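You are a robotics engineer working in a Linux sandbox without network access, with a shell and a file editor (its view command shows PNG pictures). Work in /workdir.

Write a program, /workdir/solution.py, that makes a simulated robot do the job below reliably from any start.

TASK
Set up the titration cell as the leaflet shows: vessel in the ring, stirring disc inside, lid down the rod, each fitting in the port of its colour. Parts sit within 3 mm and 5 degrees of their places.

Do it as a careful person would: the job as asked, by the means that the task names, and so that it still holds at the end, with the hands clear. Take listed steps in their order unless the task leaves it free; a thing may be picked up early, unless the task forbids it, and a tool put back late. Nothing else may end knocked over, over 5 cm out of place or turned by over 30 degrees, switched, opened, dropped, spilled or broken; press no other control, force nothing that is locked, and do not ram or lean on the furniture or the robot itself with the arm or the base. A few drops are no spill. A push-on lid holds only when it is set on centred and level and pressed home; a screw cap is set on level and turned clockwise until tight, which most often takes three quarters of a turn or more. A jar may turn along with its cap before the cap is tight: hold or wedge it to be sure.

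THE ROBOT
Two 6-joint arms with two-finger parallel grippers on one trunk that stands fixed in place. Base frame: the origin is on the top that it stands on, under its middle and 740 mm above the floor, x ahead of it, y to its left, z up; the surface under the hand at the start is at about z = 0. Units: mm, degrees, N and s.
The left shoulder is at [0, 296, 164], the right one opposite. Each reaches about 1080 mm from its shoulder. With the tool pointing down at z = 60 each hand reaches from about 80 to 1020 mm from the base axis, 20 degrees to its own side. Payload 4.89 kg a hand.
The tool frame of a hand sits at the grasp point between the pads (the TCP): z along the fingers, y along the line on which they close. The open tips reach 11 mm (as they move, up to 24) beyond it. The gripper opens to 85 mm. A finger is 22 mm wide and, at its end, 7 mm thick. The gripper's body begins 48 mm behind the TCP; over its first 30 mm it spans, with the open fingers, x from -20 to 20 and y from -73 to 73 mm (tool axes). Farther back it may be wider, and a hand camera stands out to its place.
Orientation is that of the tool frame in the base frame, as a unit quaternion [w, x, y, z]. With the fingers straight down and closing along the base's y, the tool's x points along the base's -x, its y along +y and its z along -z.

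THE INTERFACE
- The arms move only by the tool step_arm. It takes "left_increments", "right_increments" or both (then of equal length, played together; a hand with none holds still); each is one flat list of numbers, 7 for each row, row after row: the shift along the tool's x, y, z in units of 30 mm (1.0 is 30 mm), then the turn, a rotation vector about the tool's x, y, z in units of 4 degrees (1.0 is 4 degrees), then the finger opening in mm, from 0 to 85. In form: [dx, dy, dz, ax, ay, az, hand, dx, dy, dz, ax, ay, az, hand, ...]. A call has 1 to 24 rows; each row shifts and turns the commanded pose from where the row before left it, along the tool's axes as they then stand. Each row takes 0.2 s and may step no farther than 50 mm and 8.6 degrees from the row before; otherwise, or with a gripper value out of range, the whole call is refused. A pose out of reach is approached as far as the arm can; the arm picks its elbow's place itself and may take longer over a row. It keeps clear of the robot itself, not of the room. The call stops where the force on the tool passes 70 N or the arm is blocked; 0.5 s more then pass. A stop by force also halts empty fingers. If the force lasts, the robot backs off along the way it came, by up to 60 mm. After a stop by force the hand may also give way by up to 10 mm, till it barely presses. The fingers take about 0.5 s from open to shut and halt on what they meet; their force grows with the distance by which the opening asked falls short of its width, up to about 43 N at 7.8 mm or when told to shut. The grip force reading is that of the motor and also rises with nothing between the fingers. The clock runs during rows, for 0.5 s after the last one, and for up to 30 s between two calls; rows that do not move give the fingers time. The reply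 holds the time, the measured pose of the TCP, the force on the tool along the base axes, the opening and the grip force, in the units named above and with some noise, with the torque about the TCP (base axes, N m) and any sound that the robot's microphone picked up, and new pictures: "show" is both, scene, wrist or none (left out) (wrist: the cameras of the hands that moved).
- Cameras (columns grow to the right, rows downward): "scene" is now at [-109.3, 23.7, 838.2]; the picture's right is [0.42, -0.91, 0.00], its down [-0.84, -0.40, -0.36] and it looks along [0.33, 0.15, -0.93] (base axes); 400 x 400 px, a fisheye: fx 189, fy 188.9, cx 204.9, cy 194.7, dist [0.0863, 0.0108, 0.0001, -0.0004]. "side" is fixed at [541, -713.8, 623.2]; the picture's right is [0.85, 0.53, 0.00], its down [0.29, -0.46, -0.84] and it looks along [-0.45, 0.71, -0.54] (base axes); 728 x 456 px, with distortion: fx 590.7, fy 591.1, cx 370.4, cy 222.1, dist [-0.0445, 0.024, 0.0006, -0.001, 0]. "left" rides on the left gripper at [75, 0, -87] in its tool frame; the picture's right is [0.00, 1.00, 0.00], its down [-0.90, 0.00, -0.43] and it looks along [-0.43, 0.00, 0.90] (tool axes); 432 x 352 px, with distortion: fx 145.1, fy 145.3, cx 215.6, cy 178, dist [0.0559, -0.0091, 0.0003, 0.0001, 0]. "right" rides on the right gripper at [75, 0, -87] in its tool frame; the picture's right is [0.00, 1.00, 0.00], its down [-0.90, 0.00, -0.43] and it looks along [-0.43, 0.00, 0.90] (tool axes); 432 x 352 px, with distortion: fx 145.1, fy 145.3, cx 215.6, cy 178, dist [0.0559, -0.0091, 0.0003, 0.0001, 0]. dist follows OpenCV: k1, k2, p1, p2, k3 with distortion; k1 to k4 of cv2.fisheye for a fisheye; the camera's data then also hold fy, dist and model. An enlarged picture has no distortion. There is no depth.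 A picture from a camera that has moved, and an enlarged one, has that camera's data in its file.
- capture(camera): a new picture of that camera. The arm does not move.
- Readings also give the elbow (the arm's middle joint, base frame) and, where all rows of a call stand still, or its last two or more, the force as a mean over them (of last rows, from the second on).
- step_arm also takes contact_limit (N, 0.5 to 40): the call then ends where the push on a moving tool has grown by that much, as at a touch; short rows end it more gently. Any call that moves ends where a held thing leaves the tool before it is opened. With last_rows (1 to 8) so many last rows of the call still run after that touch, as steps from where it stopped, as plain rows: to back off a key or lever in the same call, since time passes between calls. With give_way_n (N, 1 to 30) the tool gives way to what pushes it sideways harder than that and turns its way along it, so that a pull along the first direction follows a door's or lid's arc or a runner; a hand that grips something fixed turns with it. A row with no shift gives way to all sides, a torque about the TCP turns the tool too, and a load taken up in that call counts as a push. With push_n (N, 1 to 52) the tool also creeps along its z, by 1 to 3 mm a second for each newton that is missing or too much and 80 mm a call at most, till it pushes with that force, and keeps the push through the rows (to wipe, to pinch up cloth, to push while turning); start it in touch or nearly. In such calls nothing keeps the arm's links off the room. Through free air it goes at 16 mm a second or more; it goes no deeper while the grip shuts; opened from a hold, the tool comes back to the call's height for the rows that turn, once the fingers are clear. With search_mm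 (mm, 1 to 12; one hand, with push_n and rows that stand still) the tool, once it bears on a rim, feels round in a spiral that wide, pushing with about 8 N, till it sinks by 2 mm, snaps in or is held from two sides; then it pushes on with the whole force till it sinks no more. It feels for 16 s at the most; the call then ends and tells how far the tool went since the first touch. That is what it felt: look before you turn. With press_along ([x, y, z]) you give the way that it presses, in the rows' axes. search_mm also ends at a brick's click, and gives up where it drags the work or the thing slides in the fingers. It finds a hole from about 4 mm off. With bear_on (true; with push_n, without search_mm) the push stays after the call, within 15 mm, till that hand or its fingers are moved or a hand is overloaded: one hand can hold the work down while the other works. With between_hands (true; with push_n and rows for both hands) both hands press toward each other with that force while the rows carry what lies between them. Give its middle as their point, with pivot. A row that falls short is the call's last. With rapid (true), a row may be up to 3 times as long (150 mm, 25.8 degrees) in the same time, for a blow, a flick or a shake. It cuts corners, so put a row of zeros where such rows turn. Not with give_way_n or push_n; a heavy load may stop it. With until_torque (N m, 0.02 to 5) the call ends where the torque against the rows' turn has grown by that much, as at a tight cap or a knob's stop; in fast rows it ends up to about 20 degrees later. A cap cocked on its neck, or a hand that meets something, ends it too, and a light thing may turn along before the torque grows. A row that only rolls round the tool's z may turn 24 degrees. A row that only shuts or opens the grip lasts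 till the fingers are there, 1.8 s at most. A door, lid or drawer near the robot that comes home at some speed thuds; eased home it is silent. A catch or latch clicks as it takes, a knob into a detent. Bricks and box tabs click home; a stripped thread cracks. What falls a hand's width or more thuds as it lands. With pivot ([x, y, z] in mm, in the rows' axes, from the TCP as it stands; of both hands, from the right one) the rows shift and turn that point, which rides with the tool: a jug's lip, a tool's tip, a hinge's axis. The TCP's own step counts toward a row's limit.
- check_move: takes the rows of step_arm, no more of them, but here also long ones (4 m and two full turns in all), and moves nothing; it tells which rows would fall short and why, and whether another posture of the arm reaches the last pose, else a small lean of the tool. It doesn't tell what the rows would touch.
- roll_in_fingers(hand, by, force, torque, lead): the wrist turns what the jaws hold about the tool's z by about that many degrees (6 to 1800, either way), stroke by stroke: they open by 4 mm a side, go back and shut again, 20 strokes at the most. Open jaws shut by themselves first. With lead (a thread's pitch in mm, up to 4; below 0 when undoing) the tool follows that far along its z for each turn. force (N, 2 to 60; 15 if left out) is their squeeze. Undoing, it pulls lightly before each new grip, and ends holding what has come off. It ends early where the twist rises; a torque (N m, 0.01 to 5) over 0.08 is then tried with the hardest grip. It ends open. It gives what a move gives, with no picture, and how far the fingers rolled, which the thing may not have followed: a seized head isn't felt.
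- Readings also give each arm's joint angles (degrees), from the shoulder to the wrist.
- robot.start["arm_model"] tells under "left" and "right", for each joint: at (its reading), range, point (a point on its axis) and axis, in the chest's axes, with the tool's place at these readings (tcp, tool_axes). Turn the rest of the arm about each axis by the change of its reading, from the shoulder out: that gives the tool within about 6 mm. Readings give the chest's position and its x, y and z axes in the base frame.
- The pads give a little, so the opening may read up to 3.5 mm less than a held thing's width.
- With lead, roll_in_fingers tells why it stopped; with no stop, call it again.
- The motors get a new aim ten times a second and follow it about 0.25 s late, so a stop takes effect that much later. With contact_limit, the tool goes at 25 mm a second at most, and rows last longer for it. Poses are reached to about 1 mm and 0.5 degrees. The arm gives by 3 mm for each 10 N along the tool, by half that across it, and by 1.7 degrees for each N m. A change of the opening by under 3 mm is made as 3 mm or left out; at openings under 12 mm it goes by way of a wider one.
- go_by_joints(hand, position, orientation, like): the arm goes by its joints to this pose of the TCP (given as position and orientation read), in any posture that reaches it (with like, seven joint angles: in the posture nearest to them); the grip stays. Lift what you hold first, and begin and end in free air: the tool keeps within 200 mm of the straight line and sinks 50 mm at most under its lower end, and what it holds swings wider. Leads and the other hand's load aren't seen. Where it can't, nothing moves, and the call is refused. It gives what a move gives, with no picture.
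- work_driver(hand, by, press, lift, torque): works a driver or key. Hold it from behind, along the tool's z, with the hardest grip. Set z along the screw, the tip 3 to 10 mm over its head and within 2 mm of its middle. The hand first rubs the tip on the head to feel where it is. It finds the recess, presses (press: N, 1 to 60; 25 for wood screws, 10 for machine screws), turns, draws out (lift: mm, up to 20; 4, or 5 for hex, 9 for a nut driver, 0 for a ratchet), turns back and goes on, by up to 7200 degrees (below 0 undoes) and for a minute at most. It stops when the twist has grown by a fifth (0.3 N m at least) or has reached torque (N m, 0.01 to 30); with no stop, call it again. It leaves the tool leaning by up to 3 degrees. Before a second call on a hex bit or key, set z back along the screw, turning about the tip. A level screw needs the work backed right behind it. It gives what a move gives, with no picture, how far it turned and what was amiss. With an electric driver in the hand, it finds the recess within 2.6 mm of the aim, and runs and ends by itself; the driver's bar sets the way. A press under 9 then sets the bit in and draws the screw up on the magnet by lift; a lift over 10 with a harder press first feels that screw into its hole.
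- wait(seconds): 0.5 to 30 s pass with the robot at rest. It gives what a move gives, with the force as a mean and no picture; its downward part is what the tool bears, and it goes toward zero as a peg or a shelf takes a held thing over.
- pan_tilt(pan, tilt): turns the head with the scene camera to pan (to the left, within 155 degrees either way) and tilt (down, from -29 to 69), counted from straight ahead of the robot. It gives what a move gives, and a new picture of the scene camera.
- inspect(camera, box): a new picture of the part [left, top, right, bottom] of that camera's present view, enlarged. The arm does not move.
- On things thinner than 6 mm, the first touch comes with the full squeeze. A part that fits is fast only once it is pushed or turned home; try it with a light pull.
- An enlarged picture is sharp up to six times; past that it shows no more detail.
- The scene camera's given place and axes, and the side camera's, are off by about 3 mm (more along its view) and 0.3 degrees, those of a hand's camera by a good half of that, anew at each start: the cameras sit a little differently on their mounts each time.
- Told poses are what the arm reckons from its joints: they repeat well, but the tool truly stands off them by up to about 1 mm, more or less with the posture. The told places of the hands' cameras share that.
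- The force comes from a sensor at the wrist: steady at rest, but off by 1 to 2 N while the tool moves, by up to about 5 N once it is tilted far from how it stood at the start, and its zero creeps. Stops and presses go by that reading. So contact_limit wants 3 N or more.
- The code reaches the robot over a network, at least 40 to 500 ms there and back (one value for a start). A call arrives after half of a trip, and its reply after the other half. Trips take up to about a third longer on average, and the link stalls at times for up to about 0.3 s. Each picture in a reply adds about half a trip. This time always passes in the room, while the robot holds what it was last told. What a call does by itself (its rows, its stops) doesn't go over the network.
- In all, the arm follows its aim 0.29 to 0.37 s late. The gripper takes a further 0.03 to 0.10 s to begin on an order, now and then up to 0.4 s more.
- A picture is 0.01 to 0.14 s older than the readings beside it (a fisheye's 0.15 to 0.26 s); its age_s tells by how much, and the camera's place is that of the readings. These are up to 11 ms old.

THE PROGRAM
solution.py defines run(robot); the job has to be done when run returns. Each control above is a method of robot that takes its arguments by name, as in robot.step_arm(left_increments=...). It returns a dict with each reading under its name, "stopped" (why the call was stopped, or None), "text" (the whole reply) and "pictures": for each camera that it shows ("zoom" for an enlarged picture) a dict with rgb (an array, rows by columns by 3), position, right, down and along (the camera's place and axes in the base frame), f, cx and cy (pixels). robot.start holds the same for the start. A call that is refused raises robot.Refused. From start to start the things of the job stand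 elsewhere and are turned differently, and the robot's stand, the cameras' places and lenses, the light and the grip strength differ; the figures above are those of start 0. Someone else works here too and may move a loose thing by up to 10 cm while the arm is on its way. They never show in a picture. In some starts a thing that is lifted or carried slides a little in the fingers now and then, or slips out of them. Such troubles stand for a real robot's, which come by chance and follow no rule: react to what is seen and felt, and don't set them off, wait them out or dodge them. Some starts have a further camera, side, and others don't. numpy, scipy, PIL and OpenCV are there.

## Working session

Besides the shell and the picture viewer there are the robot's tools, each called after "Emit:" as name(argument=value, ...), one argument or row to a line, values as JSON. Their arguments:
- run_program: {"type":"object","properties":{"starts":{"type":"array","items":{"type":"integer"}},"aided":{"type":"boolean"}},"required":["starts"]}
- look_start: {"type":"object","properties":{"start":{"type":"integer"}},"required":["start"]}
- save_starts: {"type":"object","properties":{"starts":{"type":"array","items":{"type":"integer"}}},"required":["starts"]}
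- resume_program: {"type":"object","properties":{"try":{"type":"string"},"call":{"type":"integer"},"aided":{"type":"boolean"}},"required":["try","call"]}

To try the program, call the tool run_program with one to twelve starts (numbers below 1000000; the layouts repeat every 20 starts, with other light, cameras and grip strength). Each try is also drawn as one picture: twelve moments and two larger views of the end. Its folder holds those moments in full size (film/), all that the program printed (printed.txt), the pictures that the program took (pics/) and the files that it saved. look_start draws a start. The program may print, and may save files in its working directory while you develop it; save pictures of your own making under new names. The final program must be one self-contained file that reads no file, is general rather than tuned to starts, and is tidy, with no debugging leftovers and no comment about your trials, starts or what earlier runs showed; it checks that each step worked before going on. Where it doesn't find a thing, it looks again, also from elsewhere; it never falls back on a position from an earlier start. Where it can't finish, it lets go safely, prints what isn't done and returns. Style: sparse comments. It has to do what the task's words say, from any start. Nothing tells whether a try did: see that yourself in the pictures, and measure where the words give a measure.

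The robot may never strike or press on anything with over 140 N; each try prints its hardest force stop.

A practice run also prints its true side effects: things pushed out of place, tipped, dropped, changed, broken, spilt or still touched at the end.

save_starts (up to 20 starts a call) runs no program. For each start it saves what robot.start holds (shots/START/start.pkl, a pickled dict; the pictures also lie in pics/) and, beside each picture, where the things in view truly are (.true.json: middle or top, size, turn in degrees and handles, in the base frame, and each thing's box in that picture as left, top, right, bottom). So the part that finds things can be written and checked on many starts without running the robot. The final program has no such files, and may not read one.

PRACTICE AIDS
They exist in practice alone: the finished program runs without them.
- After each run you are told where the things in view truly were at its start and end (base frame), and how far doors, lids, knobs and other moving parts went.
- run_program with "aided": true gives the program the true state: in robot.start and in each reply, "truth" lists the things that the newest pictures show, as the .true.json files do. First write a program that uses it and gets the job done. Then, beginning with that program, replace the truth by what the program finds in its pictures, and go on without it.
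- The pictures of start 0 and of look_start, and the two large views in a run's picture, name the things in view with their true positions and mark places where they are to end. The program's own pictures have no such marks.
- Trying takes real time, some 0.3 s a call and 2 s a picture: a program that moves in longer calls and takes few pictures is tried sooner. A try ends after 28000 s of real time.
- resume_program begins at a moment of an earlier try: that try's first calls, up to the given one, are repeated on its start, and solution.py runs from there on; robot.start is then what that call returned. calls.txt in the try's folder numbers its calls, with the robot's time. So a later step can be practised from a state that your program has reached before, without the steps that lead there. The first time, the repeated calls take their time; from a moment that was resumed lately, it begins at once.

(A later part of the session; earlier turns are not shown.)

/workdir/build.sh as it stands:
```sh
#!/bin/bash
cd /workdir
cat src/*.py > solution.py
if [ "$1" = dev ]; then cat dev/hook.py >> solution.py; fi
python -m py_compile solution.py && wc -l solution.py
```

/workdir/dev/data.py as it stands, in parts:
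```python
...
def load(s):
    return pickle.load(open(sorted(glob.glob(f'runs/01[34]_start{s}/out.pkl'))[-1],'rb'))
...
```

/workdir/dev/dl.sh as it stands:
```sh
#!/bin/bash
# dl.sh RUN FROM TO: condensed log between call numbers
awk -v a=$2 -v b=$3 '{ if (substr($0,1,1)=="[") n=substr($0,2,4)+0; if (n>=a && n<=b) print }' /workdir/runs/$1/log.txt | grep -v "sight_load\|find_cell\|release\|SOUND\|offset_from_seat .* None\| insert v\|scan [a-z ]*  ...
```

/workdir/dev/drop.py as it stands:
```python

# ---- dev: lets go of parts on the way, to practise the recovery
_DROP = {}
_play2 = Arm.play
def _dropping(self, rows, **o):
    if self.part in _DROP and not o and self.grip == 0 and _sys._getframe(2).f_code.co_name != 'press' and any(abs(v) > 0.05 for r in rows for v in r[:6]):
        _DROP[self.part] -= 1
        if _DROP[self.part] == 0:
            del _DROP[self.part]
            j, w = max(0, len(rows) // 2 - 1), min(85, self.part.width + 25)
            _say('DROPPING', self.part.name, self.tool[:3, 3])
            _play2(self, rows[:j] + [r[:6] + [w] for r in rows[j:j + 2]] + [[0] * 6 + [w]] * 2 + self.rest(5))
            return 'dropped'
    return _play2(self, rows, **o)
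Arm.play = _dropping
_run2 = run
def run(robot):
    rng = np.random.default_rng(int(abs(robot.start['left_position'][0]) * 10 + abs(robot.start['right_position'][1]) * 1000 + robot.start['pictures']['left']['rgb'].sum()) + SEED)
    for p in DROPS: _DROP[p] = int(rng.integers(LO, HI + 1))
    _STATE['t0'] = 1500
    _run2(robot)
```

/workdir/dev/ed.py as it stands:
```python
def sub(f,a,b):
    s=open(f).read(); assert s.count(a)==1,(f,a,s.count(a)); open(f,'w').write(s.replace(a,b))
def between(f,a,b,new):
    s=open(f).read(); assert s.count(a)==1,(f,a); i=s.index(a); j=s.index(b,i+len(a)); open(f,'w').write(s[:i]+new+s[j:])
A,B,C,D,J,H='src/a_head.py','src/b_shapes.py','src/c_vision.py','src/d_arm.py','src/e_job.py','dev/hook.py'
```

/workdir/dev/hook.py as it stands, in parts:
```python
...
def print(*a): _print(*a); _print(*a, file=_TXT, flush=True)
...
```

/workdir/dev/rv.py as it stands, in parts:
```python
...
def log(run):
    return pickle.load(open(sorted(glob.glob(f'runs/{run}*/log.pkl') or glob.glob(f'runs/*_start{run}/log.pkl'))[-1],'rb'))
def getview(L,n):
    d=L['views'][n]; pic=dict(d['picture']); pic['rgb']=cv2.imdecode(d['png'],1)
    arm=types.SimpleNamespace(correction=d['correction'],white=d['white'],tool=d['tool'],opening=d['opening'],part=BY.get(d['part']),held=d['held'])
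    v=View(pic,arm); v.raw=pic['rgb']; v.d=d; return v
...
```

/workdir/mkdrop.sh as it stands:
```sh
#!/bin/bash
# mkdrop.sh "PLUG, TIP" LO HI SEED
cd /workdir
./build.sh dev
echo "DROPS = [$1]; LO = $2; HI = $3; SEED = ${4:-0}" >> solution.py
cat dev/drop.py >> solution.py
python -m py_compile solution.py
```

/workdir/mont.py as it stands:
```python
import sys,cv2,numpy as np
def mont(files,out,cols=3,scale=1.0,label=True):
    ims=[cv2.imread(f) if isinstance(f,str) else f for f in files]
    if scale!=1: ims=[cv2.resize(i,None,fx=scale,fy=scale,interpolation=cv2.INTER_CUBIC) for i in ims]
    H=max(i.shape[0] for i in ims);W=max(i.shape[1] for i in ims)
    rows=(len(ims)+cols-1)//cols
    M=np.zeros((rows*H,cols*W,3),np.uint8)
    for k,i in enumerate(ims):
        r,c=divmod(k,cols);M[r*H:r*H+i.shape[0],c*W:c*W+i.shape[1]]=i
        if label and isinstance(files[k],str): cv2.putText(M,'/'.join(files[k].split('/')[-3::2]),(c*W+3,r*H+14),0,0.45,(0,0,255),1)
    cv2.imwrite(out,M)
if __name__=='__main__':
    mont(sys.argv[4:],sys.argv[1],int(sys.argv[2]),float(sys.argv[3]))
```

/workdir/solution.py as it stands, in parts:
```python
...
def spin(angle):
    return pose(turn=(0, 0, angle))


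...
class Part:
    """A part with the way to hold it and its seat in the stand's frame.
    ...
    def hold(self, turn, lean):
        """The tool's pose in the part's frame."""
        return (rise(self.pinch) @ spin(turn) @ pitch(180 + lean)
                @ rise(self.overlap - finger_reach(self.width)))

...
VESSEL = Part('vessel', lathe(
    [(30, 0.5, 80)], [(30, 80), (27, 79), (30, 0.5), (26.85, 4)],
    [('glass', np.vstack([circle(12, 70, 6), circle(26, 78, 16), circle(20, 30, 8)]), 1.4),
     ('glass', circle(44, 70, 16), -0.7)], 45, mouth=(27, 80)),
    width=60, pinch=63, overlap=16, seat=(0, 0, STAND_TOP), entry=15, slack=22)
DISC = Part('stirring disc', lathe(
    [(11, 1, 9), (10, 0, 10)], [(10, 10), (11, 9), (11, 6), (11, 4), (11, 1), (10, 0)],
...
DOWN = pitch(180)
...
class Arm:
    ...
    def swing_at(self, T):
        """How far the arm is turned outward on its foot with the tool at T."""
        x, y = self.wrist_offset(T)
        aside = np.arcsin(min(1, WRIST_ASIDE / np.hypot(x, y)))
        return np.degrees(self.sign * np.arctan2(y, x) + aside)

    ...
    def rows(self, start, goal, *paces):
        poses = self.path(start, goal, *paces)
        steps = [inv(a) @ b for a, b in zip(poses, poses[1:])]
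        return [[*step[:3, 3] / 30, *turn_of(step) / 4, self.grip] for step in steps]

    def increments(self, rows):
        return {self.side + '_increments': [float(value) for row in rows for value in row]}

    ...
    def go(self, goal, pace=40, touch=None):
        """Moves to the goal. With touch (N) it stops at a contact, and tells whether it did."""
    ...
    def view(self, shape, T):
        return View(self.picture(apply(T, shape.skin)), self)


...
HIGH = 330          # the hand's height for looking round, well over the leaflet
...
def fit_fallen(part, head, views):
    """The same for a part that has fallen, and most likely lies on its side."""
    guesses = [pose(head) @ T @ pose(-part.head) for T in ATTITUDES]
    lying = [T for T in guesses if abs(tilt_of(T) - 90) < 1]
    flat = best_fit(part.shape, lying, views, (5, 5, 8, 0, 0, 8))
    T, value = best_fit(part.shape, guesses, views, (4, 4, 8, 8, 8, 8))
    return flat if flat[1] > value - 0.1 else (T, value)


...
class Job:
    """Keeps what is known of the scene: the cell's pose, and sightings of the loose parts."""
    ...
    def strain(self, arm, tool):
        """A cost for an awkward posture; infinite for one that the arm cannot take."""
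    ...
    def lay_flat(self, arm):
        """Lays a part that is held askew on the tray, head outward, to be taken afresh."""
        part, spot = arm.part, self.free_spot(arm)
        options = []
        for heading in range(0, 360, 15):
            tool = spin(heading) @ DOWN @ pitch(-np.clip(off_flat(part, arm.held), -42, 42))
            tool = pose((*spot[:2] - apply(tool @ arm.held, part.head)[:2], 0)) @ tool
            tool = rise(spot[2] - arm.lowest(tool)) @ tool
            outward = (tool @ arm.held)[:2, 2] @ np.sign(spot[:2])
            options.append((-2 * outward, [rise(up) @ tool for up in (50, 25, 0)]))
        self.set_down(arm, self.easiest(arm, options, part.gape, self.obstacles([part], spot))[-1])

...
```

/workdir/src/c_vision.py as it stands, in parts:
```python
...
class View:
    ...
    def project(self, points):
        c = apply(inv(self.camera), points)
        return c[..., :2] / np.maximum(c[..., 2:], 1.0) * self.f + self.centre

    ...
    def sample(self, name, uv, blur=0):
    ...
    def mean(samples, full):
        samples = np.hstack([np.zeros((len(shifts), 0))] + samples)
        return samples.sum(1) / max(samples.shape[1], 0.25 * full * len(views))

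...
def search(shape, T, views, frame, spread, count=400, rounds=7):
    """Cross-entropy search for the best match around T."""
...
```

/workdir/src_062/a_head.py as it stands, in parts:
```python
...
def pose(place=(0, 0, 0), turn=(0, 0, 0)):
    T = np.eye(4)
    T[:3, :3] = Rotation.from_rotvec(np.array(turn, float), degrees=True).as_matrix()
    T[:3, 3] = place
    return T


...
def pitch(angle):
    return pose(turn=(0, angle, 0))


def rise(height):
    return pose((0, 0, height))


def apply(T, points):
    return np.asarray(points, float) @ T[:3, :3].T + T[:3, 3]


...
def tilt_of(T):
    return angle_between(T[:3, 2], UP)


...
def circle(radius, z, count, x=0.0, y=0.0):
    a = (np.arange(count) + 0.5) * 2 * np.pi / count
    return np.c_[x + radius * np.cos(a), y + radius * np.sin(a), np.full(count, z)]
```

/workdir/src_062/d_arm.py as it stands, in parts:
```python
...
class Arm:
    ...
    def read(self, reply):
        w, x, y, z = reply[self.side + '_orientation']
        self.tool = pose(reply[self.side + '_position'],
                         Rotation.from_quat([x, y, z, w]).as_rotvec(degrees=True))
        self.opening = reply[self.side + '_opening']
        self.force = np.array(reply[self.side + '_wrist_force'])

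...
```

```bash
cd /workdir && cat > dev/t44.py <<'EOF'
exec(open('dev/rv.py').read().split("if __name__")[0])
import re
def marks(T,V):
    best=[]
    for dz in (-1,-0.5,0,0.5,1):
        s=0
        for off,w in ((0,1),(-2.5,-.5),(2.5,-.5)):
            P=apply(T,np.vstack([circle(30,z+dz+off,36) for z in (25,37,49)]))
            s=s+w*np.array([v.sample('light',v.project(P)[None])[0] for v in V])
        best.append(np.clip(s,-0.1,0.1).mean())
    return max(best)
def plain(T,V):
    P=apply(T,np.vstack([circle(30,z,36) for z in (25,37,49)]))
    return np.mean([v.sample('light',v.project(P)[None]) for v in V])
for run in sorted(glob.glob('runs/06[234]_*')):
    L=log(run[5:]); s=[]
    for l in open(run+'/log.txt'):
        m=re.search(r'locate vessel \[([^\]]*)\] .* #(\d+)',l)
        if not m: continue
        vecs=np.array(m[1].split(),float); T=pose(vecs[:3],vecs[3:])
        V=[getview(L,i) for i in L['fits'][int(m[2])]['views']]
        F=T@rise(80)@pitch(180)
        s.append(f"t{tilt_of(T):.0f}:{1000*marks(T,V):.0f}/{1000*marks(F,V):.0f}({1000*(plain(T,V)-plain(F,V)):.0f})")
    print(run[5:],' '.join(s[:4]))
EOF
python dev/t44.py
```

```text
062_start70 t0:5/-5(15)
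062_start72 t0:1/-1(-4)
062_start73 t0:2/-1(0)
062_start80 t0:2/-2(3)
062_start81 t15:9/1(10)
062_start83 t14:11/-1(21)
062_start88 t0:6/-3(19)
062_start89 t0:4/-3(-3)
062_start91 t0:2/-1(3)
062_start94 t0:4/-4(13)
062_start95 t0:0/1(4)
062_start97 t0:4/-2(3)
063_start62 t0:-0/-0(-2) t90:27/-4(50) t90:50/-3(156)
063_start64 t0:4/0(2) t90:14/-0(13) t90:36/2(95)
063_start65 t0:0/-1(3) t90:47/-2(83)
063_start66 t0:3/-2(5) t12:-0/2(-7) t13:1/2(8) t11:0/1(8)
064_start64 t0:2/1(1) t90:45/-0(127)
064_start65 t0:0/0(4) t90:38/-2(74) t90:38/-2(72) t90:39/-2(62)
064_start66 t0:3/-2(6) t90:40/-2(124) t90:45/-3(152)
064_start67 t0:8/-4(14) t0:11/-5(24) t90:44/-4(136) t90:-2/48(-26)
064_start70 t0:3/-3(10) t0:1/-1(7)
064_start72 t0:2/-1(-2) t0:0/1(-1)
```

```bash
cd /workdir && cat > /tmp/p.py <<'EOF'
exec(open('dev/ed.py').read())
sub(B, '''DISC = Part('stirring disc',''', '''GRADUATION = np.vstack([circle(30, z, 36) for z in (25, 37, 49)])
DISC = Part('stirring disc',''')
sub(J, '''    return flat if flat[1] > value - 0.1 else (T, value)
''', '''    T, value = flat if flat[1] > value - 0.1 else (T, value)
    if part is VESSEL:   # only its white graduation tells one end from the other
        T = max(T, T @ rise(part.top) @ pitch(180), key=lambda U: sum(
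            view.sample('light', view.project(apply(U, GRADUATION))[None]).sum() for view in views))
    return T, value
''')
sub(J, '''            outward = (tool @ arm.held)[:2, 2] @ np.sign(spot[:2])
            options.append((-2 * outward, [rise(up) @ tool for up in (50, 25, 0)]))
''', '''            retake = min(self.strain(arm, tool @ arm.held @ part.hold(turn, lean))
                         for turn in range(0, 360, 15) for lean in (45, -45))
            options.append((min(retake, 20), [rise(up) @ tool for up in (50, 25, 0)]))
''')
sub(J, "on the tray, head outward, to be taken afresh.", "on the tray, so that it can be taken afresh.")
EOF
python /tmp/p.py && awk 'length>100' src/*.py; ./mkdrop.sh "VESSEL, TIP" 2 4 0 && sed -i "s/_STATE\['t0'\] = 1500/_STATE['t0'] = -100/" solution.py
```

```text
1601 solution.py
```

Emit:
run_program(
  starts=[65,67,73,76],
  aided=true,
)

```text
start 65: the program ran to its end; ended at 700 s after 441 calls; force stops 0; side effects: none; picture: runs/065_start65/film.png
truly, at the start (base frame, mm): titration stand middle [346.0, 31.0, 80.0], turned 68.0 degrees; titration vessel middle [367.0, 351.0, 48.0], turned 57.0 degrees; stirring disc middle [274.0, 314.0, 13.0], turned -87.0 degrees; cell lid middle [279.0, 185.0, 22.0], turned -29.0 degrees; septum plug middle [297.0, -268.0, 76.0], turned -82.0 degrees; dosing tip middle [285.0, -185.0, 61.0], turned -82.0 degrees; platinum electrode middle [303.0, -310.0, 69.0], turned -82.0 degrees; drying tube middle [291.0, -227.0, 102.0], turned -82.0 degrees; titration cell leaflet middle [619.0, 14.0, 133.0], turned -91.0 degrees; fitting holder middle [290.0, -248.0, 37.0], turned -82.0 degrees; lens wipe box middle [640.0, -460.0, 35.0], turned -97.0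 degrees; cell parts holder middle [315.0, 256.0, 4.0], turned -87.0 degrees
truly, at the end (base frame, mm): titration stand middle [249.0, 35.0, 80.0], turned 68.0 degrees; titration vessel middle [262.0, 29.0, 86.0], turned -79.0 degrees; stirring disc middle [262.0, 29.0, 55.0], turned -134.0 degrees; cell lid middle [243.0, 38.0, 133.0], turned 67.0 degrees; septum plug middle [269.0, 13.0, 140.0], turned 31.0 degrees; dosing tip middle [279.0, 36.0, 125.0], turned -129.0 degrees; platinum electrode middle [246.0, 23.0, 133.0], turned -90.0 degrees; drying tube middle [256.0, 45.0, 166.0], turned -45.0 degrees; lens wipe box middle [640.0, -460.0, 35.0], turned -97.0 degrees
vessel: it slipped out of the fingers
dosing tip: it slipped out of the fingers
The cell is set up.
views 135 cpu 90

start 67: the program ran to its end; ended at 1108 s after 546 calls; force stops 0; side effects: none; picture: runs/065_start67/film.png
truly, at the start (base frame, mm): titration stand middle [307.0, -170.0, 80.0], turned 106.0 degrees; titration vessel middle [303.0, 218.0, 48.0], turned -102.0 degrees; stirring disc middle [239.0, 232.0, 13.0], turned -102.0 degrees; cell lid middle [294.0, 101.0, 22.0], turned 114.0 degrees; septum plug middle [307.0, -420.0, 76.0], turned -95.0 degrees; dosing tip middle [314.0, -336.0, 61.0], turned -95.0 degrees; platinum electrode middle [303.0, -462.0, 69.0], turned -95.0 degrees; drying tube middle [310.0, -378.0, 102.0], turned -95.0 degrees; titration cell leaflet middle [534.0, -131.0, 133.0], turned -85.0 degrees; cell parts holder middle [263.0, 165.0, 4.0], turned -102.0 degrees; lens wipe box middle [590.0, -610.0, 35.0], turned -97.0 degrees
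truly, at the end (base frame, mm): titration stand middle [225.0, -217.0, 80.0], turned 106.0 degrees; titration vessel middle [238.0, -213.0, 86.0], turned -173.0 degrees; stirring disc middle [238.0, -214.0, 55.0], turned -128.0 degrees; cell lid middle [317.0, 102.0, 23.0], turned 110.0 degrees; septum plug middle [307.0, -420.0, 76.0], turned -95.0 degrees; dosing tip middle [314.0, -336.0, 61.0], turned -95.0 degrees; platinum electrode middle [303.0, -462.0, 69.0], turned -95.0 degrees; drying tube middle [310.0, -378.0, 102.0], turned -95.0 degrees; label tape roll middle [590.0, 390.0, 10.0], turned -90.0 degrees; titration cell leaflet middle [534.0, -131.0, 133.0], turned -85.0 degrees
vessel: it slipped out of the fingers
lid: it could not be brought to its seat as it was held
lid: it could not be brought to its seat as it was held
lid: it could not be brought to its seat as it was held
lid: it could not be brought to its seat as it was held
lid: it could not be brought to its seat as it was held
lid: it could not be brought to its seat as it was held
lid: it could not be brought to its seat as it was held
lid: it could not be brought to its seat as it was held
lid: it could not be brought to its seat as it was held
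lid: it could not be brought to its seat as it was held
Not done: lid, septum plug, dosing tip, platinum electrode, drying tube
views 147 cpu 82

start 73: the program ran to its end; ended at 1212 s after 597 calls; force stops 0; side effects: none; picture: runs/065_start73/film.png
truly, at the start (base frame, mm): titration stand middle [357.0, 11.0, 80.0], turned -57.0 degrees; titration vessel middle [347.0, 329.0, 48.0], turned -88.0 degrees; stirring disc middle [281.0, 348.0, 13.0], turned -125.0 degrees; cell lid middle [343.0, 211.0, 22.0], turned -107.0 degrees; septum plug middle [317.0, -239.0, 76.0], turned -117.0 degrees; dosing tip middle [355.0, -164.0, 61.0], turned -117.0 degrees; platinum electrode middle [298.0, -276.0, 69.0], turned -117.0 degrees; drying tube middle [336.0, -201.0, 102.0], turned -117.0 degrees; lens wipe box middle [640.0, -460.0, 35.0], turned -97.0 degrees; titration cell leaflet middle [571.0, 9.0, 133.0], turned -88.0 degrees; cell parts holder middle [321.0, 268.0, 4.0], turned -88.0 degrees; fitting holder middle [323.0, -218.0, 37.0], turned -117.0 degrees
truly, at the end (base frame, mm): titration stand middle [357.0, 11.0, 80.0], turned -57.0 degrees; titration vessel middle [346.0, 3.0, 86.0], turned 37.0 degrees; stirring disc middle [346.0, 3.0, 55.0], turned -143.0 degrees; cell lid middle [363.0, 15.0, 133.0], turned -57.0 degrees; septum plug middle [328.0, 7.0, 140.0], turned -116.0 degrees; dosing tip middle [313.0, -73.0, 7.0], turned -143.0 degrees; platinum electrode middle [298.0, -276.0, 69.0], turned -117.0 degrees; drying tube middle [336.0, -201.0, 102.0], turned -117.0 degrees; fitting holder middle [323.0, -218.0, 37.0], turned -117.0 degrees; titration cell leaflet middle [571.0, 9.0, 133.0], turned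 -88.0 degrees; cell parts holder middle [321.0, 268.0, 4.0], turned -88.0 degrees
vessel: it has been moved
vessel: it slipped out of the fingers
dosing tip: it slipped out of the fingers
dev time limit
views 181 cpu 291

start 76: the program ran to its end; ended at 780 s after 524 calls; force stops 0; side effects: none; picture: runs/065_start76/film.png
truly, at the start (base frame, mm): titration stand middle [239.0, -67.0, 80.0], turned -68.0 degrees; titration vessel middle [330.0, 220.0, 48.0], turned -34.0 degrees; stirring disc middle [235.0, 211.0, 13.0], turned -89.0 degrees; cell lid middle [315.0, 83.0, 22.0], turned -172.0 degrees; septum plug middle [287.0, -311.0, 76.0], turned -90.0 degrees; dosing tip middle [286.0, -227.0, 61.0], turned -90.0 degrees; platinum electrode middle [287.0, -353.0, 69.0], turned -90.0 degrees; drying tube middle [286.0, -269.0, 102.0], turned -90.0 degrees; titration cell leaflet middle [509.0, -129.0, 133.0], turned -94.0 degrees; fitting holder middle [282.0, -290.0, 37.0], turned -90.0 degrees; lens wipe box middle [590.0, -560.0, 35.0], turned -97.0 degrees
truly, at the end (base frame, mm): titration stand middle [239.0, -67.0, 80.0], turned -68.0 degrees; titration vessel middle [226.0, -73.0, 86.0], turned 85.0 degrees; stirring disc middle [224.0, -77.0, 131.0], turned -81.0 degrees; cell lid middle [315.0, 83.0, 22.0], turned -172.0 degrees; septum plug middle [286.0, -315.0, 76.0], turned -88.0 degrees; dosing tip middle [285.0, -231.0, 61.0], turned -90.0 degrees; platinum electrode middle [286.0, -356.0, 69.0], turned -88.0 degrees; drying tube middle [285.0, -272.0, 102.0], turned -89.0 degrees; label tape roll middle [590.0, 440.0, 10.0], turned -90.0 degrees
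vessel: it slipped out of the fingers
vessel: it slipped out of the fingers
stirring disc: it does not go into its seat
stirring disc: it does not go into its seat
stirring disc: it does not go into its seat
stirring disc: it does not go into its seat
stirring disc: it does not go into its seat
stirring disc: it does not go into its seat
stirring disc: it does not go into its seat
stirring disc: it does not go into its seat
stirring disc: it does not go into its seat
stirring disc: it does not go into its seat
stirring disc: it does not go into its seat
stirring disc: it does not go into its seat
stirring disc: it does not go into its seat
stirring disc: it does not go into its seat
stirring disc: it does not go into its seat
stirring disc: it does not go into its seat
stirring disc: it slipped out of the fingers
stirring disc: it is not to be found
Not done: stirring disc, lid, septum plug, dosing tip, platinum electrode, drying tube
views 198 cpu 136
```

```bash
cd /workdir && grep -n "truth titration stand" runs/065_start67/log.txt | cut -c1-120; awk '/plan_grasp lid/{f=1} f' runs/065_start67/log.txt | grep -v "sight_load\|release\|SOUND" | head -22 | cut -c1-260
```

```text
1:[ 13    29]       truth titration stand base [ 225. -217.   80.] 106.0 0
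[233   460] plan_grasp lid bite 17.0 tool [252.4  83.7  41. ] tilt 0 lean 0 roll 64 swing -40/60 (0.4s)
[236   470]   fit#497 pick v[71] g0.93 at [253.   83.4  27.5] tilt 0.1 hd 113.5 moved [ 0.6 -0.3 -0.9]
[236   470]   fit#498 pick v[69, 70, 71] g0.91 at [252.5  83.5  27.8] tilt 0.0 hd 113.5 moved [ 0.2 -0.2 -0.5]
[239   478] take lid opening 23.9 held [  -0.8    0.    12.5 -127.1 -127.4   -0.2] (0.0s)
[240   480]       truth cell lid HAND [-45.9  -0.8  18.3] 113.0 0
[247   489]   fit#502 find_cell v[73, 74] g0.84 at [ 237.8 -213.3    0. ] tilt 0.0 hd 105.6 moved [ 0.  -0.3  0. ]
[248   489] reaches left hand would fall short: row 1, 2 (row 1: the arm would meet the other arm; short by 47.0 mm and 2.0 degrees; no clear posture reaches the last pose from here) (0.0s)
[252   505]       truth cell lid HAND [-45.6  -0.6  13.1] 113.0 8
[252   505] play stopped in row 12 (left hand): the force on the tool changed by as muc {'contact_limit': 5} at [251.9  83.2  34.9] F [0.1, -0.7, 0.1] (0.0s)
[254   508]       truth cell lid base [295. 102.  22.] 113.0 0
lid: it could not be brought to its seat as it was held
[260   518]   fit#503 find_cell v[75, 76] g0.78 at [ 237.7 -213.3    0. ] tilt 0.0 hd 105.8 moved [-0.1  0.   0. ]
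[260   518] offset_from_seat lid None g0.01 #505 (0.5s)
[264   525]   fit#506 locate v[77, 78] g0.92 at [253.8  84.9  27.6] tilt 0.3 hd 112.4 moved [1.8 0.1 3.8]
[264   525] locate lid [253.8  84.9  27.3   0.    0.  112.4] g0.92 #506 (0.3s)
[265   525] plan_grasp lid bite 17.0 tool [253.8  84.9  39.9] tilt 0 lean 0 roll 62 swing -40/60 (0.4s)
[268   535]   fit#507 pick v[79] g0.93 at [254.4  84.7  27.3] tilt 0.1 hd 112.4 moved [ 0.6 -0.3 -0. ]
[268   535]   fit#508 pick v[77, 78, 79] g0.91 at [253.9  84.8  27.6] tilt 0.0 hd 112.4 moved [ 0.1 -0.1  0.3]
[271   543] take lid opening 23.9 held [ -0.3   0.   12.2 127.1 127.2   0. ] (0.0s)
[272   545]       truth cell lid HAND [-45.    0.7  17.9] 113.0 0
[279   555]   fit#512 find_cell v[81, 82] g0.85 at [ 237.5 -213.4    0. ] tilt 0.0 hd 105.7 moved [-0.2 -0.1 -0. ]
[280   555] reaches left hand would fall short: row 1, 2 (row 1: the arm would meet the other arm; short by 46.0 mm and 2.0 degrees; no clear posture reaches the last pose from here) (0.0s)
```

```bash
cd /workdir && ./dev/dl.sh 065_start76 30 240 | grep "DROP\|locate vessel\|plan_grasp\|take \|truth titration vessel\|lower\|play\|offset_from\|free_spot\|^vessel\|truth septum" | head -44; echo; awk '/DROPPING dosing/{f=1} f' runs/065_start73/log.txt | grep "truth dosing\|scan dosing\|locate" | head -12 | cut -c1-170
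```

```text
[ 33 54] locate vessel [330.2 220.4 7.7 0. 0. 0. ] g0.84 #24
[ 34 54] plan_grasp vessel bite 31.5 tool [330.2 220.4 73.2] tilt 0 lean 0 roll -2 swing -13/60
[ 40 69] take vessel opening 59.5 held [ 1.2 0. 66.7 -23.9 -178.3 0.2]
[ 41 71] truth titration vessel HAND [ 0.7 0.2 26.1] -34.0 0
[ 46 77] DROPPING vessel [300.9 -40.2 241.6]
vessel: it slipped out of the fingers
[ 87 142] locate vessel [ 333.9 -144.3 -3.5 0. 0. 0. ] g0.73 #72
[ 88 142] plan_grasp vessel bite 31.5 tool [ 333.9 -144.3 62.1] tilt 0 lean 0 roll -5 swing -25/55
[ 94 159] truth titration vessel base [ 332. -145. 40.] 64.0 180
[ 94 159] truth septum plug base [ 286. -315. 76.] -88.0 0
[ 94 159] take vessel opening 58.9 held [ 1. 0. 65.9 46.6 -173.6 0. ]
[ 95 160] truth titration vessel HAND [ 2.5 0.8 23.2] 64.0 180
[ 96 162] play  the held thing left the tool; the comma {} at [ 334.1 -144.3 174.2] F [0.4, 0.6, -0.5]
vessel: it slipped out of the fingers
[106 173] locate vessel [ 339.1 -152.1 -2.6 0. 0. 0. ] g0.71 #78
[107 173] plan_grasp vessel bite 31.5 tool [ 339.1 -152.1 63. ] tilt 0 lean 0 roll -6 swing -24/55
[113 189] truth titration vessel base [ 338. -152. 40.] 63.0 180
[113 189] take vessel opening 58.9 held [ 1.4 0. 65.5 46.7 -173.6 0. ]
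[114 191] truth titration vessel HAND [ 2.2 1.2 22.9] 63.0 180
[115 193] truth titration vessel HAND [ 1.9 0.3 28. ] 64.0 180
[120 199] truth titration vessel HAND [ 2.9 0.7 31. ] 70.0 180
[129 214] play  TOUCH {'contact_limit': 4} at [227.8 -71.1 117.2] F [0.1, 0.8, 0.7]
[129 214] lower vessel left -2.0 xy [0.2 0.4] F [0.1, 0.8, 0.7]
[130 215] truth titration vessel base [226. -73. 86.] 85.0 180
[136 222] offset_from_seat vessel [ 0.2 0.4 -2.9 0.1 -0. -0. ] g0.78 #92
[142 230] plan_grasp stirring disc bite 6.5 tool [234.8 211.4 35.8] tilt 0 lean 0 roll -9 swing -21/60
[149 252] take stirring disc opening 22.0 held [ 1. 0. 26.6 46.6 173.7 0.2]
[164 270] play  TOUCH {'contact_limit': 5} at [227.1 -73.4 153.8] F [0.4, -0.4, 0.8]
[164 270] lower stirring disc left 21.2 xy [0.5 0.1] F [0.4, -0.4, 0.8]
[178 284] play  TOUCH {'contact_limit': 5} at [226.7 -73.5 153.8] F [0.4, 0.2, 1.3]
[178 284] lower stirring disc left 21.2 xy [-0.2 0. ] F [0.4, 0.2, 1.3]
[192 299] play  TOUCH {'contact_limit': 5} at [226.6 -73. 153.9] F [0.5, -0.3, 0.3]
[192 299] lower stirring disc left 21.3 xy [-0. 0.4] F [0.5, -0.3, 0.3]
[206 314] play  TOUCH {'contact_limit': 5} at [227. -73.2 153.8] F [0.7, -0.1, 0.3]
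[206 314] lower stirring disc left 21.2 xy [0.4 0.2] F [0.7, -0.1, 0.3]
[220 329] play  TOUCH {'contact_limit': 5} at [226.2 -73.4 153.7] F [0.3, 0.0, -0.1]
[220 329] lower stirring disc left 21.1 xy [-0.6 0.1] F [0.3, 0.0, -0.1]
[234 344] play  TOUCH {'contact_limit': 5} at [227. -72.7 153.6] F [0.3, -0.1, 1.0]
[234 344] lower stirring disc left 21.0 xy [0.5 0.7] F [0.3, -0.1, 1.0]

[306   506]       truth dosing tip HAND [ 16.7  -7.5 259.6] -144.0 90
[307   507]       truth dosing tip base [308. -77.   7.] -144.0 90
[315   516]   fit#513 locate v[99, 100] g0.03 at [ 356.7 -162.4   73.8] tilt 0.2 hd -0.0 moved [1.1 1.5 0.6]
[323   524] scan dosing tip False [ 335.8 -201.5   72.8] g0.47 (0.5s)
[327   530]   fit#525 locate v[105, 106] g0.39 at [ 337.4 -202.1   74.5] tilt 1.2 hd 0.0 moved [ 1.3 -0.6  1.7]
[331   535]   fit#526 locate v[107, 108] g0.35 at [ 337.6 -203.3   76.8] tilt 1.5 hd 0.0 moved [ 0.1 -1.   2.4]
[335   543]   fit#527 locate v[109, 110] g0.32 at [ 336.7 -202.6   76.9] tilt 1.4 hd 0.0 moved [-0.8  0.9  0.1]
[335   543] scan dosing tip True [276.2 -53.    8. ] g0.00 [ 477.2 -104.    29. ] g0.00 [ 318.2 -203.    85. ] g0.00 (0.2s)
[339   548] locate dosing tip [300.5 -65.4   7.2 -94.4  48.8  94.4] g0.50 #665 (10.7s)
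[355   588] locate dosing tip [301.6 -64.4   8.  -94.5  48.6  94.5] g0.49 #806 (8.7s)
[361   613]       truth dosing tip base [309. -75.   7.] -144.0 90
[371   628] locate dosing tip [301.9 -64.5   8.8 -94.5  48.7  94.5] g0.50 #947 (8.8s)
```

```bash
cd /workdir && cat > /tmp/exp.py <<'EOF'

import re
def run(robot):
    job = Job(robot); L, R = job.left, job.right
    for arm in (L, R): arm.go(rise(max(0, HIGH - arm.aim[2, 3])) @ arm.aim)
    L.go(pose((330, 0, HIGH)) @ DOWN)
    print(robot.start['arm_model']['right'])
    for park in [(540, -385, 450), (420, -340, 600), (380, -320, 700), (640, -420, 450)]:
        R.go(pose(park) @ DOWN)
        r = robot.wait(seconds=0.5)
        print('park', park, 'swing', round(R.swing_at(R.aim)), 'elbow', r['right_elbow'], r['right_joint angles'])
        for goal in [(174, -231), (130, -180), (200, -270), (60, -20), (60, -100)]:
            out = []
            for z in (150, 210):
                for h in (0, 90, 180, 270):
                    T = pose((*goal, z)) @ spin(h) @ DOWN
                    t = robot.check_move(**L.increments(L.rows(L.aim, T, 200, 60)))['text']
                    m = re.search(r'short by ([\d.]+)', t)
                    out.append('ok' if 'every row' in t else (m[1] if m else '?') + ('A' if 'other arm' in t else 'x'))
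                    if 'every row' not in t and 'other arm' not in t and z == 150 and park[0] == 540: print('    ', t[:150])
            print('  ', goal, out)
EOF
cat src/*.py /tmp/exp.py > solution.py; python - <<'EOF'
import glob,json
seen={}
for f in sorted(glob.glob('/workdir/shots/*/pics/*scene.true.json')):
    n=int(f.split('/')[3])%20
    if n in seen: continue
    t=json.load(open(f)); t=t['things'] if isinstance(t,dict) else t
    for x in t:
        if 'stand' in x['name']: seen[n]=(x['centre'][:2],x['yaw'])
print(sorted(seen.items()))
EOF
```

```text
[(0, ([287.0, -49.0], -96.0)), (1, ([323.0, -80.0], 44.0)), (2, ([343.0, -50.0], 19.0)), (3, ([353.0, -49.0], -113.0)), (4, ([293.0, -14.0], 111.0)), (5, ([346.0, 31.0], 68.0)), (6, ([260.0, -21.0], -115.0)), (7, ([307.0, -170.0], 106.0)), (8, ([335.0, 46.0], -177.0)), (9, ([318.0, -26.0], 105.0)), (10, ([254.0, -34.0], 166.0)), (11, ([225.0, -16.0], 146.0)), (12, ([359.0, -39.0], -157.0)), (13, ([357.0, 11.0], -57.0)), (14, ([185.0, -19.0], -172.0)), (15, ([342.0, 77.0], 66.0)), (16, ([239.0, -67.0], -68.0)), (17, ([343.0, -114.0], 70.0)), (18, ([348.0, -4.0], 160.0)), (19, ([319.0, 11.0], 85.0))]
```

Emit:
run_program(
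  starts=[67],
  aided=true,
)

```text
start 67: the program ran to its end; ended at 86 s after 171 calls; force stops 0; side effects: none; picture: runs/066_start67/film.png
truly, at the start (base frame, mm): titration stand middle [307.0, -170.0, 80.0], turned 106.0 degrees; titration vessel middle [303.0, 218.0, 48.0], turned -102.0 degrees; stirring disc middle [239.0, 232.0, 13.0], turned -102.0 degrees; cell lid middle [294.0, 101.0, 22.0], turned 114.0 degrees; septum plug middle [307.0, -420.0, 76.0], turned -95.0 degrees; dosing tip middle [314.0, -336.0, 61.0], turned -95.0 degrees; platinum electrode middle [303.0, -462.0, 69.0], turned -95.0 degrees; drying tube middle [310.0, -378.0, 102.0], turned -95.0 degrees; titration cell leaflet middle [534.0, -131.0, 133.0], turned -85.0 degrees; cell parts holder middle [263.0, 165.0, 4.0], turned -102.0 degrees; lens wipe box middle [590.0, -610.0, 35.0], turned -97.0 degrees
truly, at the end (base frame, mm): titration stand middle [307.0, -170.0, 80.0], turned 106.0 degrees; titration vessel middle [303.0, 218.0, 48.0], turned -102.0 degrees; stirring disc middle [239.0, 232.0, 13.0], turned -102.0 degrees; cell lid middle [294.0, 101.0, 22.0], turned 114.0 degrees; septum plug middle [307.0, -420.0, 76.0], turned -95.0 degrees; dosing tip middle [314.0, -336.0, 61.0], turned -95.0 degrees; platinum electrode middle [303.0, -462.0, 69.0], turned -95.0 degrees; drying tube middle [310.0, -378.0, 102.0], turned -95.0 degrees; titration cell leaflet middle [534.0, -131.0, 133.0], turned -85.0 degrees; cell parts holder middle [263.0, 165.0, 4.0], turned -102.0 degrees
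.0001, 1.0, -0.0004], [0.0, -0.0004, -1.0]]}
park (540, -385, 450) swing 12 elbow [46.1, -409.9, 589.1] [-11.9, -2.1, 0.0, 76.9, 74.7, 90.0, -11.9]
   (174, -231) ['44.0A', '39.0A', '35.0A', '68.0A', '13.0A', '26.0A', '9.0A', '41.0A']
   (130, -180) ['49.0A', '55.0A', '29.0A', '24.0A', '31.0A', '28.0A', '20.0A', '12.0A']
   (200, -270) ['59.0A', '53.0A', '26.0A', '72.0A', '38.0A', '36.0A', 'ok', '44.0A']
     left hand would fall short: row 2 (row 2: the arm would meet the robot's body; short by 19.0 mm and 0.0 degrees; no clear posture reaches the last pos
     left hand would fall short: row 2 (row 2: the arm would meet the robot's body; short by 12.0 mm and 3.0 degrees; no clear posture reaches the last pos
     left hand would fall short: row 2 (row 2: the arm would meet the robot's body; short by 10.0 mm and 3.0 degrees; no clear posture reaches the last pos
   (60, -20) ['19.0x', '12.0x', 'ok', '10.0x', '3.0x', 'ok', 'ok', 'ok']
   (60, -100) ['ok', 'ok', 'ok', 'ok', 'ok', 'ok', 'ok', 'ok']
park (420, -340, 600) swing 9 elbow [9.1, -405.0, 586.0] [-8.8, -7.2, 0.0, 56.3, 49.2, 90.0, -8.7]
   (174, -231) ['41.0A', '35.0A', '26.0A', '58.0A', '9.0A', '22.0A', 'ok', '34.0A']
   (130, -180) ['39.0A', '46.0A', '24.0A', '17.0A', '21.0A', 'ok', '14.0A', 'ok']
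   (200, -270) ['51.0A', '45.0A', '8.0A', '56.0A', '13.0A', '27.0A', 'ok', '29.0A']
   (60, -20) ['19.0x', '12.0x', 'ok', '10.0x', '3.0x', 'ok', 'ok', 'ok']
   (60, -100) ['ok', 'ok', 'ok', 'ok', 'ok', 'ok', 'ok', 'ok']
park (380, -320, 700) swing 6 elbow [100.1, -417.0, 587.0] [-6.2, 5.4, 0.0, 19.9, 25.3, 90.0, -6.2]
   (174, -231) ['43.0A', '36.0A', '30.0A', '62.0A', '55.0A', '55.0A', '55.0A', '55.0A']
   (130, -180) ['43.0A', '51.0A', '24.0A', '20.0A', '34.0A', '38.0A', '34.0A', '34.0A']
   (200, -270) ['55.0A', '49.0A', '16.0A', '63.0A', '57.0A', '57.0A', '56.0A', '57.0A']
   (60, -20) ['19.0x', '12.0x', 'ok', '10.0x', '3.0x', 'ok', 'ok', 'ok']
   (60, -100) ['ok', 'ok', 'ok', 'ok', 'ok', 'ok', 'ok', 'ok']
park (640, -420, 450) swing 13 elbow [148.1, -433.9, 579.9] [-13.4, 12.0, 0.0, 61.4, 73.4, 90.0, -13.4]
   (174, -231) ['45.0A', '60.0A', '45.0A', '77.0A', '83.0A', '83.0A', '7.0A', '83.0A']
   (130, -180) ['59.0A', '61.0A', '36.0A', '29.0A', '38.0A', '48.0A', '25.0A', 'ok']
   (200, -270) ['81.0A', '80.0A', '81.0A', '89.0A', '110.0A', '110.0A', '29.0A', '110.0A']
   (60, -20) ['19.0x', '12.0x', 'ok', '10.0x', '3.0x', 'ok', 'ok', 'ok']
   (60, -100) ['ok', 'ok', 'ok', 'ok', 'ok', 'ok', 'ok', 'ok']
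```

```bash
cd /workdir && cat > dev/t45.py <<'EOF'
exec(open('dev/rv.py').read().split("if __name__")[0])
import re,json
LAY={}
for f in sorted(glob.glob('/workdir/shots/*/pics/*.true.json')):
    n=int(f.split('/')[3])%20; t=json.load(open(f)); t=t['things'] if isinstance(t,dict) else t
    for x in t: LAY.setdefault(n,{}).setdefault(x['name'],x)
for d in sorted(glob.glob('runs/*/log.pkl')):
    try: L=pickle.load(open(d,'rb')); c=[f for f in L['fits'] if f['who']=='find_cell' and f['g']>0.6]
    except Exception: continue
    if not c: continue
    n=int(re.search(r'start(\d+)',d)[1])%20; s=np.array(LAY[n]['titration stand']['centre'][:2]); lf=LAY[n].get('titration cell leaflet',{}).get('centre',[0])[0]
    p=apply(c[-1]['T'],(0,14.5,0))[:2]
    if norm(p-s)>20:
        k=[f for f in c if norm(apply(f['T'],(0,14.5,0))[:2]-p)<8][0]
        print(d[5:-8],n,s,'->',p.round(),(p-s).round(),round(norm(p-s)),'leaflet gap',round(lf-p[0]),'first seen at call',L['views'][k['views'][0]]['call'])
EOF
python dev/t45.py; ls runs/*/log.pkl | wc -l
```

```text
031_start58 18 [348.  -4.] -> [317.  56.] [-31.  60.] 68 leaflet gap 256 first seen at call 61
039_start55 15 [342.  77.] -> [397. 130.] [55. 53.] 77 leaflet gap 196 first seen at call 61
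056_start64 4 [293. -14.] -> [200.  26.] [-93.  40.] 101 leaflet gap 392 first seen at call 60
059_start64 4 [293. -14.] -> [226. -50.] [-67. -36.] 76 leaflet gap 366 first seen at call 60
062_start83 3 [353. -49.] -> [279.  -1.] [-74.  48.] 88 leaflet gap 311 first seen at call 61
062_start94 14 [185. -19.] -> [248.  46.] [63. 65.] 91 leaflet gap 208 first seen at call 62
064_start64 4 [293. -14.] -> [237. -83.] [-56. -69.] 89 leaflet gap 355 first seen at call 62
064_start72 12 [359. -39.] -> [297.  12.] [-62.  51.] 81 leaflet gap 302 first seen at call 65
065_start65 5 [346.  31.] -> [249.  34.] [-97.   3.] 97 leaflet gap 370 first seen at call 60
065_start67 7 [ 307. -170.] -> [ 224. -217.] [-83. -47.] 96 leaflet gap 310 first seen at call 62
87
```

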